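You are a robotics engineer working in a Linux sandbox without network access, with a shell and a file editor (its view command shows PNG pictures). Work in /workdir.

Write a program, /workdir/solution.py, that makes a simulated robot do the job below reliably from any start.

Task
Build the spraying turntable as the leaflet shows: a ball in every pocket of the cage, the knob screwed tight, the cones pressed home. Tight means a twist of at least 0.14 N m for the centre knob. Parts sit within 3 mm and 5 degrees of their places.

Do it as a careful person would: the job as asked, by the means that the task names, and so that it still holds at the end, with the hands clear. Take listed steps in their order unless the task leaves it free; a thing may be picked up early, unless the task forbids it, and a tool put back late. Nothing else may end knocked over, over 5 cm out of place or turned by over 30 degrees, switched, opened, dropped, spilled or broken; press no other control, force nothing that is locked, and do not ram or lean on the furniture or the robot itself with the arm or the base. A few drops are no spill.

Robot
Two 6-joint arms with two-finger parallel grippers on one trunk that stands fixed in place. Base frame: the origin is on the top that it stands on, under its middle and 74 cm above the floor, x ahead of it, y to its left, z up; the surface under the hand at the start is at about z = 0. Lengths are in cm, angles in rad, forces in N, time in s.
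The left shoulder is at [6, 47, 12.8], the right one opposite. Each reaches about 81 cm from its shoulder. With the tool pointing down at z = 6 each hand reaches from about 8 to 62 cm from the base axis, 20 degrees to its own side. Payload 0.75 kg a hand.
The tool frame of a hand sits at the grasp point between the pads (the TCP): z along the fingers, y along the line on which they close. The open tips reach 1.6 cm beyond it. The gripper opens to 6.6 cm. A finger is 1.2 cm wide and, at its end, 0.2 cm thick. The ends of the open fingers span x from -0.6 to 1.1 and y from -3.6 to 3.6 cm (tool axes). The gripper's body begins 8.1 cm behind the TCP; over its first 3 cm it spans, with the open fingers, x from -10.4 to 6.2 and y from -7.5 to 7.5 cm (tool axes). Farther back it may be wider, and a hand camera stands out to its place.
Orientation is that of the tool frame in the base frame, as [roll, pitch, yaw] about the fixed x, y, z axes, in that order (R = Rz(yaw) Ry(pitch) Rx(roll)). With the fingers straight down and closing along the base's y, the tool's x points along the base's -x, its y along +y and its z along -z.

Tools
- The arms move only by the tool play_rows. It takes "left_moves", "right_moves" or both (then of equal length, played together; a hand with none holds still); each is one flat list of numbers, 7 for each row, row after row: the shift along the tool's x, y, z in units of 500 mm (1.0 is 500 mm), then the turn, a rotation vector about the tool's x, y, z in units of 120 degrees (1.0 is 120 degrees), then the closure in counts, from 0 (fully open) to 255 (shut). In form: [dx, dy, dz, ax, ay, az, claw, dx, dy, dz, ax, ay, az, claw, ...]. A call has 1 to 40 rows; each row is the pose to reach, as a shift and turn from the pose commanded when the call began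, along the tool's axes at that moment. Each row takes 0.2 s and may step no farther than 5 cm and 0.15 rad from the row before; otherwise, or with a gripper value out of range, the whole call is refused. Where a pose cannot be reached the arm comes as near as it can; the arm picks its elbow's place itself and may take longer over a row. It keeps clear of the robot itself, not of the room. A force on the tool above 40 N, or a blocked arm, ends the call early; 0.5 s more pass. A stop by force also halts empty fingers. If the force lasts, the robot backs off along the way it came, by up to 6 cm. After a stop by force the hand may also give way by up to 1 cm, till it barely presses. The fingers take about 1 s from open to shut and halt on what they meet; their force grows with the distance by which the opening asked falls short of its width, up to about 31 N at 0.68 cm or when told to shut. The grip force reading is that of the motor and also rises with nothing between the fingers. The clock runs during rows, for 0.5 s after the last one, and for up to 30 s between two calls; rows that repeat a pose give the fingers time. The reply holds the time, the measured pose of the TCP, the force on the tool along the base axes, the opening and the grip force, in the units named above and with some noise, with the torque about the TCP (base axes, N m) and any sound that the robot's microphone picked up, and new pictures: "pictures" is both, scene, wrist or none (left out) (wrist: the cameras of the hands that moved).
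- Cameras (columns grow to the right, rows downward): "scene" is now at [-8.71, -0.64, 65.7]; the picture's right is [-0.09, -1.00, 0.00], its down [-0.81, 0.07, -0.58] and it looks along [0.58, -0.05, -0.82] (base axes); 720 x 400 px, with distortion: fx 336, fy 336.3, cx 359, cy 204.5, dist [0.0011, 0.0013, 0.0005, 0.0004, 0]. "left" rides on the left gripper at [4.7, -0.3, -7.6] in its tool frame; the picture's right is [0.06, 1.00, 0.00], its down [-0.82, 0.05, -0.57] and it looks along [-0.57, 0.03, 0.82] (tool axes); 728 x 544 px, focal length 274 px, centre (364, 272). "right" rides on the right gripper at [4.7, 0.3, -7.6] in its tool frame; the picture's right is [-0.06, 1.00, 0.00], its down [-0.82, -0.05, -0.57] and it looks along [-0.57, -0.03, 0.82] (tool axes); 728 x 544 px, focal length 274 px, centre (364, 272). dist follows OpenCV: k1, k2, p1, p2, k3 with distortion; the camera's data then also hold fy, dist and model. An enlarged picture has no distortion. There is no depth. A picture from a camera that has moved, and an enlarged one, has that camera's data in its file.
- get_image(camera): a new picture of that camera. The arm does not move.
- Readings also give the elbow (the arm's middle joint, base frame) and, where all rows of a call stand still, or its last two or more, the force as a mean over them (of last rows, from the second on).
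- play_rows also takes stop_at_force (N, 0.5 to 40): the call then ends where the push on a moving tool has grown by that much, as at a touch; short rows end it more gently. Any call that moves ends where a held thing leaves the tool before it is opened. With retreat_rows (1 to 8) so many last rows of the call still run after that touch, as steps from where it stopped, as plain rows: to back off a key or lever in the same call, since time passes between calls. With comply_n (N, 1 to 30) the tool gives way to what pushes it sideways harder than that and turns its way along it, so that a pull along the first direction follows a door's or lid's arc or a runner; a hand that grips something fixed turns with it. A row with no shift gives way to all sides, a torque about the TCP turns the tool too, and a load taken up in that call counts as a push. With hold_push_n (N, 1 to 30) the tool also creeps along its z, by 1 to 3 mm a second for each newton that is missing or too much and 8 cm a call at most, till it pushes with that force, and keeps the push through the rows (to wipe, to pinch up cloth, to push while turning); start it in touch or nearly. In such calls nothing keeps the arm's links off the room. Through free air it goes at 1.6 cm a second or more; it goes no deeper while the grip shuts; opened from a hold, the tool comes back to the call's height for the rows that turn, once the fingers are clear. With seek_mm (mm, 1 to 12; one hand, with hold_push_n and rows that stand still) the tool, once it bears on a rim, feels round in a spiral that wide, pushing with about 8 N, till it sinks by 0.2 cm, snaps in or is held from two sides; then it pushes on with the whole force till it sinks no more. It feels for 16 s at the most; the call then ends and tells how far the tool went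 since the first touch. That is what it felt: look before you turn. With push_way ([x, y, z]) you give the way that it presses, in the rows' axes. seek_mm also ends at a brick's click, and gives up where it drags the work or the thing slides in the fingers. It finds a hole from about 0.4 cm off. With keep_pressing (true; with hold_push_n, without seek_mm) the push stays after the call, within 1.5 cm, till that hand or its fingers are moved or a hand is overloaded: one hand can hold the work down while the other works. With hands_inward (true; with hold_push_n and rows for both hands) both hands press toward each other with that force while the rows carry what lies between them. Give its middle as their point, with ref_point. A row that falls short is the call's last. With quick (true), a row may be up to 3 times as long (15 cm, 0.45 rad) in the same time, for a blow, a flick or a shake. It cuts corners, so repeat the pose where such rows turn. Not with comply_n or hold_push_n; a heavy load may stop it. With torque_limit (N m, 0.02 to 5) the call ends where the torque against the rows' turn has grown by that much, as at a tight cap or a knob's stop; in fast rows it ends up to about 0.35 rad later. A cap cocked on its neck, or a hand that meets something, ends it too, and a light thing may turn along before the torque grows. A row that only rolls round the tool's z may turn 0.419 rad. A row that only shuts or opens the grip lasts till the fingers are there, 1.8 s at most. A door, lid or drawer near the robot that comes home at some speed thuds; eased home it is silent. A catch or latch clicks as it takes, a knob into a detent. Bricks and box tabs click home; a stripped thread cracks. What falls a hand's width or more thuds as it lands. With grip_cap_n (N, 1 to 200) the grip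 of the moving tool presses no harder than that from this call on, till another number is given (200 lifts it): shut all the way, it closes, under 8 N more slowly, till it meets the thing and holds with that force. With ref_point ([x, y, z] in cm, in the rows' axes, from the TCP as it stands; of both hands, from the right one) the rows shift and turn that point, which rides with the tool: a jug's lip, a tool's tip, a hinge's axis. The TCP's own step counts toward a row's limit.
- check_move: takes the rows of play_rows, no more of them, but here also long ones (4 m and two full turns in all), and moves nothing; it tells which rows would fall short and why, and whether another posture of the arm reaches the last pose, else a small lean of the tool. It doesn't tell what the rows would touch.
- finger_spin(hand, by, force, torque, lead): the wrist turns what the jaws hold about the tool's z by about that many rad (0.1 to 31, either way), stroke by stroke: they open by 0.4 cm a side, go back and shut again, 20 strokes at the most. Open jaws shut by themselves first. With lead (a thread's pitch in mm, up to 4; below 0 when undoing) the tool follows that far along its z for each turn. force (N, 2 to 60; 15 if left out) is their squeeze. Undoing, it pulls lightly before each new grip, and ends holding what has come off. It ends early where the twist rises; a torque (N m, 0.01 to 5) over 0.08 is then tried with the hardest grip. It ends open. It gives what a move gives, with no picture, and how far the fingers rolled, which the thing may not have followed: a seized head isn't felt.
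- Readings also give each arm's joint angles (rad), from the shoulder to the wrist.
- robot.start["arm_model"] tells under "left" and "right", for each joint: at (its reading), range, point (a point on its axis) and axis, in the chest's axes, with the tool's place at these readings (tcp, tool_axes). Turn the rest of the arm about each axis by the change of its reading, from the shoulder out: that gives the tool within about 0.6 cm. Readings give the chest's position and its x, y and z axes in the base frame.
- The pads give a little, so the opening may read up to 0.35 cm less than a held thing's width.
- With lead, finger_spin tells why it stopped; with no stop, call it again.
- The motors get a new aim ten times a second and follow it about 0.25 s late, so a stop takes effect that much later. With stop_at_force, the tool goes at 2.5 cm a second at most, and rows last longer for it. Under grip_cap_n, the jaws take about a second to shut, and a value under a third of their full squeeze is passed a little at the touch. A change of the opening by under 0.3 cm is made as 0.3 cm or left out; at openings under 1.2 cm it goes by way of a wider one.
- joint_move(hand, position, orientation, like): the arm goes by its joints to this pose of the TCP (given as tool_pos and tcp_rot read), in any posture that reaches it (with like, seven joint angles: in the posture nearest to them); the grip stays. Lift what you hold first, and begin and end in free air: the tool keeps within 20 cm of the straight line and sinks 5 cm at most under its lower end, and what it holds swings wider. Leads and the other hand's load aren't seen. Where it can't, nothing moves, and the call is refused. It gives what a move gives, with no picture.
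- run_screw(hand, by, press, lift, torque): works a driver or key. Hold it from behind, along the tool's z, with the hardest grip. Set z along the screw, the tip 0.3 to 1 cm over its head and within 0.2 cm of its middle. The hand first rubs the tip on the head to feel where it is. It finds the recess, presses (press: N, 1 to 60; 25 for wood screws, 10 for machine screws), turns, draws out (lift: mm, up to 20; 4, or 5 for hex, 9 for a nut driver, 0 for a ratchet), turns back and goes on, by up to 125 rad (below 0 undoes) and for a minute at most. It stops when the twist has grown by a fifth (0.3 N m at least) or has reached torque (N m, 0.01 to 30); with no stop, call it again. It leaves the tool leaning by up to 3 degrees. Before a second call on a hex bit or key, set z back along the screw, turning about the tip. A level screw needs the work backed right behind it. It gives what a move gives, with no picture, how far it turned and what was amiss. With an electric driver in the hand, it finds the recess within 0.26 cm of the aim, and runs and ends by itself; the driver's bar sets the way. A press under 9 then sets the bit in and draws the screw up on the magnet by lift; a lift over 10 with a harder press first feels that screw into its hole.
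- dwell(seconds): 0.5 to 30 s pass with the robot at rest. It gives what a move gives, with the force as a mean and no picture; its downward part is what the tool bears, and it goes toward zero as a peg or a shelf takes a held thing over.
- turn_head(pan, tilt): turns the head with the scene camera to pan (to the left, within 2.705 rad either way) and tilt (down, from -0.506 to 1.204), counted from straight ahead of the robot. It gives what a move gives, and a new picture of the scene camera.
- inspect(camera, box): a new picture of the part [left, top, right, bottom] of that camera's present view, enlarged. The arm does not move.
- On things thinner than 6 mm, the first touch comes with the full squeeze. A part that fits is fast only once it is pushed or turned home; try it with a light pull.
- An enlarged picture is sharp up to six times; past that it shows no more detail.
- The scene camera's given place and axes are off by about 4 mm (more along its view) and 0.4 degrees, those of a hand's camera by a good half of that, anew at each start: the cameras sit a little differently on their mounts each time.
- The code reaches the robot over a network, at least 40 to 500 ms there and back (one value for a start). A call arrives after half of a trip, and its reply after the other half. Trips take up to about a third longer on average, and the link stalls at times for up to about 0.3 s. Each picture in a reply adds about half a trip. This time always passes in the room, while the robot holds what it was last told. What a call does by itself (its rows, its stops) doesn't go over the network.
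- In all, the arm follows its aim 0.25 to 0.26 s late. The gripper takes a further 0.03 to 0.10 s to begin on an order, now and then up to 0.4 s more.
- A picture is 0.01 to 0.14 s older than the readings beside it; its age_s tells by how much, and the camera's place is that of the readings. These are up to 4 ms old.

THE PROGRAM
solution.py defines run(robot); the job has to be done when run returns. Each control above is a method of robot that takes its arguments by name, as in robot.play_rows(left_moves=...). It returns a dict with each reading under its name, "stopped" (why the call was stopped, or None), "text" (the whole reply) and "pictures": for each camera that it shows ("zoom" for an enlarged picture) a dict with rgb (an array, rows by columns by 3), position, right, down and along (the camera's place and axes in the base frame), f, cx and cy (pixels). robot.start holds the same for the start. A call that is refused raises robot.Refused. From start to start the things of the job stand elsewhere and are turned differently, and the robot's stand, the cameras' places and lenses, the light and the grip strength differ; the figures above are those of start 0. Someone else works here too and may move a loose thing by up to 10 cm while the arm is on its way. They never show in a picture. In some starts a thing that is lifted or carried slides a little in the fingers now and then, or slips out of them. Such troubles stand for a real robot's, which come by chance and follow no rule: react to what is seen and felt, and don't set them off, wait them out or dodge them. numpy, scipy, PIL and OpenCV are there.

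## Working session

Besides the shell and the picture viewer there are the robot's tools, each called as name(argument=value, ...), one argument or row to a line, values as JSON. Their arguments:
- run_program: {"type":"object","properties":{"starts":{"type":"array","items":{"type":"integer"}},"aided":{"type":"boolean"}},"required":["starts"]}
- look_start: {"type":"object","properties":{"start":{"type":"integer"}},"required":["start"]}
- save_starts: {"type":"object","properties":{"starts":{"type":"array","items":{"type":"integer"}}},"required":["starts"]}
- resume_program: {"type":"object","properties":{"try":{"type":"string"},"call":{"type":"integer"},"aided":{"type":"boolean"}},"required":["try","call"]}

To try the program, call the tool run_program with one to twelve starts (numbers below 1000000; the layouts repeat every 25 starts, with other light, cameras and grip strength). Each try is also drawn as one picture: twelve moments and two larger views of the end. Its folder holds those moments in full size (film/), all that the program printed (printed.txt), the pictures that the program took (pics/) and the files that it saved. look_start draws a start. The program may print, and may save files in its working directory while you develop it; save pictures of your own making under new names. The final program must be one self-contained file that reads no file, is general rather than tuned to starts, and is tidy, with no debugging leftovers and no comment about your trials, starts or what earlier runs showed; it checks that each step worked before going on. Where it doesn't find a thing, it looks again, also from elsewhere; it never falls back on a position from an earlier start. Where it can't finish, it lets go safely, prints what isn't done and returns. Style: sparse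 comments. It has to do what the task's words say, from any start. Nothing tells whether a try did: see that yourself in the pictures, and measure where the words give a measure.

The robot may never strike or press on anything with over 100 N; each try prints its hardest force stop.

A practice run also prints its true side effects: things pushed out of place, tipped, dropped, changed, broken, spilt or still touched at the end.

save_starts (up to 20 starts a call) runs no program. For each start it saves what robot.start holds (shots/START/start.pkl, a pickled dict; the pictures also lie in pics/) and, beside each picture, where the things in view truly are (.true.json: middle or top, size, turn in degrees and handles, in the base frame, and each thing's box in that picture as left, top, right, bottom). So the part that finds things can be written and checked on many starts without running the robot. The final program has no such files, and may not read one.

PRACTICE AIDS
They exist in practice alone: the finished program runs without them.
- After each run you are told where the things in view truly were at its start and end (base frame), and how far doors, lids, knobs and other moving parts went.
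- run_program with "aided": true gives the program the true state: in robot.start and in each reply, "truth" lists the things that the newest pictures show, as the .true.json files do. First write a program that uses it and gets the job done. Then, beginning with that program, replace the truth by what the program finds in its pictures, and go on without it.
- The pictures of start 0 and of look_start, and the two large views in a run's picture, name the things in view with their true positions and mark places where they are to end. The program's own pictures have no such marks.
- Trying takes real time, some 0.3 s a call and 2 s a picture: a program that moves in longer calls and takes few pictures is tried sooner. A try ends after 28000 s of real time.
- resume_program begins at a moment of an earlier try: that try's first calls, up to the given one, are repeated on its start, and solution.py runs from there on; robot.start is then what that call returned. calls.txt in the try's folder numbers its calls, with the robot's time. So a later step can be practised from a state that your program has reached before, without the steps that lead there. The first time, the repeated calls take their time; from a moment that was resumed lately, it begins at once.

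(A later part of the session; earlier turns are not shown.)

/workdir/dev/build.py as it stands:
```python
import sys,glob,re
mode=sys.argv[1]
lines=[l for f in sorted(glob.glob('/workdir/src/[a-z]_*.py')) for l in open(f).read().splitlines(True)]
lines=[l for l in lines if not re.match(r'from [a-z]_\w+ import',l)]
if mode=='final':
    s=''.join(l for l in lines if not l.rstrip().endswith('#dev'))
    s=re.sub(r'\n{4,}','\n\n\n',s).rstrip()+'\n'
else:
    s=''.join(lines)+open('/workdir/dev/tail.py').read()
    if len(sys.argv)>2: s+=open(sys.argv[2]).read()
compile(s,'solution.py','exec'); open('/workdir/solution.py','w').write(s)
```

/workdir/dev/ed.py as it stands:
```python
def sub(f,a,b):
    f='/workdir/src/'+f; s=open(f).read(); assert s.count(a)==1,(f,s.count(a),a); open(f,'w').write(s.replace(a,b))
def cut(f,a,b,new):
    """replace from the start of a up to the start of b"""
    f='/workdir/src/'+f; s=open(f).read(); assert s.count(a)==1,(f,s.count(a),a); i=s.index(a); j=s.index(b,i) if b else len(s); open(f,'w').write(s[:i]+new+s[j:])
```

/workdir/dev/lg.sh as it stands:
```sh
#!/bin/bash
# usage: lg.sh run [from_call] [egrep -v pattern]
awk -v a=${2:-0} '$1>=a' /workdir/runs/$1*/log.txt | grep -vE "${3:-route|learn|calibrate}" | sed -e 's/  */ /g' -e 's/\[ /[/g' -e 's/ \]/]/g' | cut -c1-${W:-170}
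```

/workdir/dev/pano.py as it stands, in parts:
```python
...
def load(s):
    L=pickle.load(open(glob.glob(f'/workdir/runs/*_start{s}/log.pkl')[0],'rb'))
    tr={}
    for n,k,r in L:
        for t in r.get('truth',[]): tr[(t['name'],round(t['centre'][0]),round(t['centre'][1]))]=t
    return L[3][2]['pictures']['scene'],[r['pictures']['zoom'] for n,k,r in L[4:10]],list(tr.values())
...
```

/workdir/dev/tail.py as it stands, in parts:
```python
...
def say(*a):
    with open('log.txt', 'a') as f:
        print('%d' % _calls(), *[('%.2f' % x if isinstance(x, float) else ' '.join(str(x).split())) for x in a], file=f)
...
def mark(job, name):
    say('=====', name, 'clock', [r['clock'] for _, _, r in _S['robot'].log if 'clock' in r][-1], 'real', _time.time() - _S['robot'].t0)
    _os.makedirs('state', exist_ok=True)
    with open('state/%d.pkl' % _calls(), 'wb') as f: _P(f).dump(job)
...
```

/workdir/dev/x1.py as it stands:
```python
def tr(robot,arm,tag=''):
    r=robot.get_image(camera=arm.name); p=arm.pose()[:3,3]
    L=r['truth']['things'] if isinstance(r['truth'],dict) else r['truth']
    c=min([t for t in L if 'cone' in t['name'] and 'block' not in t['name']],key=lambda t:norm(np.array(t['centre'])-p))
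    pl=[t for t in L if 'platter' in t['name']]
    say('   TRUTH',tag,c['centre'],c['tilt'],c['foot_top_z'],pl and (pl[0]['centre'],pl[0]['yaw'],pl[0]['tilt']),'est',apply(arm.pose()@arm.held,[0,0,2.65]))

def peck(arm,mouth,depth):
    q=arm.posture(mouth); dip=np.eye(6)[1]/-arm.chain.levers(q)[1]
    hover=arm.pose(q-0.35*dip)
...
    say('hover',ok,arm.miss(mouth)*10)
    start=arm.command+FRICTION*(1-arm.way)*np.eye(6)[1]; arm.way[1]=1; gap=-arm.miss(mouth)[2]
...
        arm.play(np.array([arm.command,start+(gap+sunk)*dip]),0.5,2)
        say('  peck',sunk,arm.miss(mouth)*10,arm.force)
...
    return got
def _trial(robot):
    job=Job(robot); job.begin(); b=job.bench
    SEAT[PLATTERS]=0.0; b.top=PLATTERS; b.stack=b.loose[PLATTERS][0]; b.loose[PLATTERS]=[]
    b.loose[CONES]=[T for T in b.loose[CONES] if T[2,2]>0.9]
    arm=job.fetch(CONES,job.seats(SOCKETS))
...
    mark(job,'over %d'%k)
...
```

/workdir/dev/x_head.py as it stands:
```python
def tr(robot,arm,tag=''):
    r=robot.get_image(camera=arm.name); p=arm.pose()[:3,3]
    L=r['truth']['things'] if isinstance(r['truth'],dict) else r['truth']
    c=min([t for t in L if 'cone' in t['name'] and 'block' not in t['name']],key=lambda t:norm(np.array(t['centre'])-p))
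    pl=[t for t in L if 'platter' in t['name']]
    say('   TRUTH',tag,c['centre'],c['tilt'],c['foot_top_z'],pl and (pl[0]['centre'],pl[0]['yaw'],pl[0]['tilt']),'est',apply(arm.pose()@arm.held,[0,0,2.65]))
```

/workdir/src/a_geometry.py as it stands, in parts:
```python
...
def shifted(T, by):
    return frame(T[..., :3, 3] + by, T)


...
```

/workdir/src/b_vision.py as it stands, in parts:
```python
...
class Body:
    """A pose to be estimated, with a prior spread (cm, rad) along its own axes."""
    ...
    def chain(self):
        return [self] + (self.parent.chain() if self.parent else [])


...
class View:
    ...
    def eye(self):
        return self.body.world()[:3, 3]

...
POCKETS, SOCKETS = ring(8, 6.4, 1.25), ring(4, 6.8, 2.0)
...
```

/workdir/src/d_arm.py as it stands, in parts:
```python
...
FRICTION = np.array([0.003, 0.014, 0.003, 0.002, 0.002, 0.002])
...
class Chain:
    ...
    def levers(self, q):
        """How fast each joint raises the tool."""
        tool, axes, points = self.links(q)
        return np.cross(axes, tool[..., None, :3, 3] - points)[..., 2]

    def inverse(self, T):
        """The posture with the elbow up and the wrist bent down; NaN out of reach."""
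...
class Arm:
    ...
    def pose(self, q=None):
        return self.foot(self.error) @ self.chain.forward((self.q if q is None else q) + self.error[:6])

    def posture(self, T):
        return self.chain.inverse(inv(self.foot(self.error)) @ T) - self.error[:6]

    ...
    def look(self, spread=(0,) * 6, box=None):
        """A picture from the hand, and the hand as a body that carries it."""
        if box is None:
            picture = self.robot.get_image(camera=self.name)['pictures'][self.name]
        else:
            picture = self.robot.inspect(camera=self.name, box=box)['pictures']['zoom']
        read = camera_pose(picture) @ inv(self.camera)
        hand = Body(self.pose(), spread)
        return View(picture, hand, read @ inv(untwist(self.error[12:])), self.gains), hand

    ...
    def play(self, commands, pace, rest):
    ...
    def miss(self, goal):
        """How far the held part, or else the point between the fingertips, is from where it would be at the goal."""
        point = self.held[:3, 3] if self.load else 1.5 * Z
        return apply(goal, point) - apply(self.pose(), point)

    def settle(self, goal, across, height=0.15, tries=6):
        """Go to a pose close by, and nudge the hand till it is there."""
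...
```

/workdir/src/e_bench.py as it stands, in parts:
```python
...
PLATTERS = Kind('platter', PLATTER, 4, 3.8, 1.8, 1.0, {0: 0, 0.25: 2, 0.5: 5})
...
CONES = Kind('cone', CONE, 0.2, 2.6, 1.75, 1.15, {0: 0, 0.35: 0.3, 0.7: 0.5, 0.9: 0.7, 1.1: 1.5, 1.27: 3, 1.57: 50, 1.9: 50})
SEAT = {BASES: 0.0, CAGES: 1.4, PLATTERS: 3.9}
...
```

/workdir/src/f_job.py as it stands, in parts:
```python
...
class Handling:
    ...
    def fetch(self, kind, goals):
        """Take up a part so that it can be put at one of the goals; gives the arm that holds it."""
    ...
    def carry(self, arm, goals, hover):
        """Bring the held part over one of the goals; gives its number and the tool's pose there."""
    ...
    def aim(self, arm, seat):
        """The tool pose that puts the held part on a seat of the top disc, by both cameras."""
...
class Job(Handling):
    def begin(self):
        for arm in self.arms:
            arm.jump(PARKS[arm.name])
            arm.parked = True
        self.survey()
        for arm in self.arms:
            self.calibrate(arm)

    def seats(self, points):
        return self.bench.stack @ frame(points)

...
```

```bash
cd /workdir && python3 - <<'EOF'
import sys; sys.path.insert(0,'dev')
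from ed import *
sub('d_arm.py','''        self.q = self.chain.inverse(read)
        hand = Body(self.pose(), spread)''','''        hand = Body(self.pose(), spread)''')
head=open('dev/x_head.py').read()
open('dev/x1.py','w').write(head+'''
def peck(arm,mouth,depth):
    q=arm.posture(mouth); dip=np.eye(6)[1]/-arm.chain.levers(q)[1]
    hover=arm.pose(q-0.35*dip)
    ok=arm.settle(hover,0.06,0.2,4)
    say('hover',ok,arm.miss(mouth)*10)
    start=arm.command+FRICTION*(1-arm.way)*np.eye(6)[1]; arm.way[1]=1; gap=-arm.miss(mouth)[2]
    for sunk in (0.15,0.5,0.8):
        arm.play(np.array([arm.command,start+(gap+sunk)*dip]),0.5,2)
        say('  peck',sunk,arm.miss(mouth)*10,arm.force)
    got=arm.miss(mouth)[2]>depth
    arm.play(np.array([arm.command,start-2*FRICTION*np.eye(6)[1]-0.3*dip]),0.5,0); arm.way[1]=-1
    return got
def _trial(robot):
    job=Job(robot); job.begin(); b=job.bench
    SEAT[PLATTERS]=0.0; b.top=PLATTERS; b.stack=b.loose[PLATTERS][0]; b.loose[PLATTERS]=[]
    b.loose[CONES]=[T for T in b.loose[CONES] if T[2,2]>0.9]
    arm=job.fetch(CONES,job.seats(SOCKETS))
    k,_=job.carry(arm,job.seats(SOCKETS),1.0)
    mark(job,'over %d'%k)
    for off in [(0,0),(0,0),(0.1,0),(-0.1,0),(0,0.1),(0,-0.1),(0.15,0),(-0.15,0),(0,0.15),(0,-0.15),(0,0)]:
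        tool=job.aim(arm,SOCKETS[k]); tr(robot,arm,off)
        say('RESULT',off,peck(arm,shifted(tool,np.r_[off,0]),0.2))
''')
EOF
python3 dev/build.py dev dev/x1.py
```

```text
(no output)
```

run_program(
  starts=[8],
  aided=true,
)

```text
start 8: the program ran to its end; ended at 104 s after 59 calls; force stops 0; side effects: tt cone2 is still touched; picture: runs/026_start8/film.png
truly, at the start (base frame, cm): ball cage middle [28.5, 23.4, 1.2], turned -91.0 degrees; turntable platter middle [27.1, -29.0, 1.4], turned 142.0 degrees; steel ball middle [57.3, 41.4, 1.3], turned -18.0 degrees; steel ball middle [30.4, 39.5, 1.3], turned -41.0 degrees; steel ball middle [44.9, 5.9, 1.3], turned -158.0 degrees; steel ball middle [35.3, 41.8, 1.3], turned -170.0 degrees; steel ball middle [40.1, 12.1, 1.3], turned 32.0 degrees; steel ball middle [41.3, 21.5, 1.3], turned -70.0 degrees; steel ball middle [43.8, 39.3, 1.3], turned 12.0 degrees; steel ball middle [57.7, 33.8, 1.3], turned -124.0 degrees; centre knob middle [44.7, -15.1, 0.9], turned -60.0 degrees; paint cone middle [46.1, -5.7, 1.3], turned -76.0 degrees; paint cone middle [46.8, -28.7, 3.3], turned -99.0 degrees; paint cone middle [46.0, -33.6, 3.3], turned -99.0 degrees; paint cone middle [56.4, -36.1, 1.3], turned 15.0 degrees; turntable base middle [32.0, -1.0, 3.8], turned -90.0 degrees
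truly, at the end (base frame, cm): ball cage middle [28.5, 23.4, 1.2], turned -91.0 degrees; turntable platter middle [27.6, -28.9, 2.2], turned 142.0 degrees; steel ball middle [57.3, 41.4, 1.3], turned -18.0 degrees; steel ball middle [30.4, 39.5, 1.3], turned -41.0 degrees; steel ball middle [44.9, 5.9, 1.3], turned -158.0 degrees; steel ball middle [35.3, 41.8, 1.3], turned -170.0 degrees; steel ball middle [40.1, 12.1, 1.3], turned 32.0 degrees; steel ball middle [41.3, 21.5, 1.3], turned -70.0 degrees; steel ball middle [43.8, 39.3, 1.3], turned 12.0 degrees; steel ball middle [57.7, 33.8, 1.3], turned -124.0 degrees; centre knob middle [44.7, -15.1, 0.9], turned -60.0 degrees; paint cone middle [46.1, -5.7, 1.3], turned -76.0 degrees; paint cone middle [34.3, -28.2, 5.7], turned -106.0 degrees; paint cone middle [56.4, -36.1, 1.3], turned 15.0 degrees; cone block middle [46.4, -31.1, 0.8], turned -98.0 degrees; turntable base middle [32.0, -1.0, 3.8], turned -90.0 degrees
Traceback (most recent call last):
  File "solution.py", line 1478, in run
    if '_trial' in globals(): _trial(robot)
                              ~~~~~~^^^^^^^
  File "solution.py", line 1512, in _trial
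    tool=job.aim(arm,SOCKETS[k]); tr(robot,arm,off)
  File "solution.py", line 1319, in aim
    raise Setback('the turntable is not where it was')
<run_path>.Setback: the turntable is not where it was
```

```bash
cd /workdir && W=150 dev/lg.sh 026 45 "route|learn|calibrate|settle" | tail -90
```

```text
45 grip 2.44 [0.05 0.04 2.94]
46 carry 0.00 0 [-0. 0. -1.]
47 arrive right [4.32 0.81 4.52 0.08 -5.34 7.5] [1. -1. 1. 0.6 -1. 1.] [0. 17.32 11.68 41.47 21.21 0.] cone [0. -0.67 -0.5 0.02 0.01 -0.]
47 ===== over 0 clock 90.70 real 59.90
49 aim [0.55 0.84 0.78 0.07] hand [-0.61 0.53 0.23 -0.01 0.19 -0.06] stack [-0.01 0.12 0.19 -0.05 -0.12 0.02] grip [-1.23 0.09 0.58 0.16 1.13 0.]
50 TRUTH (0, 0) [33.9, -28.3, 5.9] 0 [3.2, 8.5] ([27.1, -29.0, 1.4], 142.0, 0) est [33.94 -28.14 5.73]
53 hover True [-0.7 -0.65 -5.08]
54 peck 0.15 [0.4 0.45 3.18] [-2.3 -2.8 1.8]
55 peck 0.50 [0.51 0.78 5.52] [-3.4 -1.2 5.8]
56 peck 0.80 [0.32 0.34 7.03] [-4.8 -3.1 8.7]
57 RESULT (0, 0) True
59 aim [0.07 0.15 0.79 0.28] hand [0.28 -1.85 0.73 -0.03 0.04 -0.05] stack [2.16 0.46 0.11 0.01 -0.01 -1.17] grip [0.13 0. -0.15 -0.05 -1. 0.]
59 Traceback (most recent call last): File "solution.py", line 1478, in run if '_trial' in globals(): _trial(robot) ~~~~~~^^^^^^^ File "solution.py", 
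59 end real 75.24
```

```bash
cd /workdir && python3 -c "
import json,glob,pickle
for s in range(25):
    L=json.load(open(sorted(glob.glob('shots/%d/pics/*scene*.true.json'%s))[0]))['things']
    o=[(t['name'],t['centre'],t['size']) for t in L if t['name'] in('copper knob',)]
    b=[t['centre'] for t in L if t['name']=='steel ball']
    if o or len(b)>8: print(s,o,len(b))
L=pickle.load(open('runs/025_start8/log.pkl','rb'))
for n,k,r in L:
    if 'snap' in r.get('text',''): print([k for k in r if 'left' not in k and 'right' not in k], r.get('heard'))
"; ls runs/014*/seen | tail -12; ls runs/014*/pics | tail -8
```

```text
6 [('copper knob', [44.0, 53.3, 2.2], [2.0, 2.0, 3.1])] 8
11 [('copper knob', [44.0, 53.3, 2.2], [2.0, 2.0, 3.1])] 8
['stopped', 'text', 'clock', 'chest position', 'chest axes', 'head pan, tilt', 'heard', 'truth', 'pictures'] snap
144_5_aim.jpg
144_6_aim.jpg
151_7_take.jpg
158_8_aim.jpg
158_9_aim.jpg
165_0_take.jpg
173_1_aim.jpg
173_2_aim.jpg
182_3_take.jpg
191_4_aim.jpg
191_5_aim.jpg
215_6_survey.jpg
245_zoom.json
245_zoom.png
246_zoom.json
246_zoom.png
247_zoom.json
247_zoom.png
248_zoom.json
248_zoom.png
```

```bash
cd /workdir && ls runs/014*/pics/*zoom.png | tr '\n' ' ' | sed 's/runs.014_start3.pics.//g'; python3 - <<'EOF'
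import cv2,glob,numpy as np
f=sorted(glob.glob('/workdir/runs/014_start3/seen/*aim*'))
print(f[-8:])
a,b=cv2.imread(f[7]),cv2.imread(f[15])
cv2.imwrite('/workdir/m1.png',np.hstack([a[:399],b[:399]]))
EOF
```

```text
004_zoom.png 005_zoom.png 006_zoom.png 007_zoom.png 008_zoom.png 009_zoom.png 061_zoom.png 089_zoom.png 105_zoom.png 120_zoom.png 138_zoom.png 152_zoom.png 169_zoom.png 185_zoom.png 202_zoom.png 221_zoom.png 243_zoom.png 244_zoom.png 245_zoom.png 246_zoom.png 247_zoom.png 248_zoom.png ['/workdir/runs/014_start3/seen/144_5_aim.jpg', '/workdir/runs/014_start3/seen/144_6_aim.jpg', '/workdir/runs/014_start3/seen/158_8_aim.jpg', '/workdir/runs/014_start3/seen/158_9_aim.jpg', '/workdir/runs/014_start3/seen/173_1_aim.jpg', '/workdir/runs/014_start3/seen/173_2_aim.jpg', '/workdir/runs/014_start3/seen/191_4_aim.jpg', '/workdir/runs/014_start3/seen/191_5_aim.jpg']
```

```bash
cd /workdir && python3 - <<'EOF'
import cv2,glob,numpy as np
a,b=[cv2.imread('/workdir/runs/014_start3/pics/%s_zoom.png'%n) for n in ('138','185')]
cv2.imwrite('/workdir/m1.png',np.hstack([a[:399],b[:399]]))
EOF
```

```text
(no output)
```

```bash
cd /workdir && cat dev/ed.py
```

```text
def sub(f,a,b):
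    f='/workdir/src/'+f; s=open(f).read(); assert s.count(a)==1,(f,s.count(a),a); open(f,'w').write(s.replace(a,b))
def cut(f,a,b,new):
    """replace from the start of a up to the start of b"""
    f='/workdir/src/'+f; s=open(f).read(); assert s.count(a)==1,(f,s.count(a),a); i=s.index(a); j=s.index(b,i) if b else len(s); open(f,'w').write(s[:i]+new+s[j:])
```

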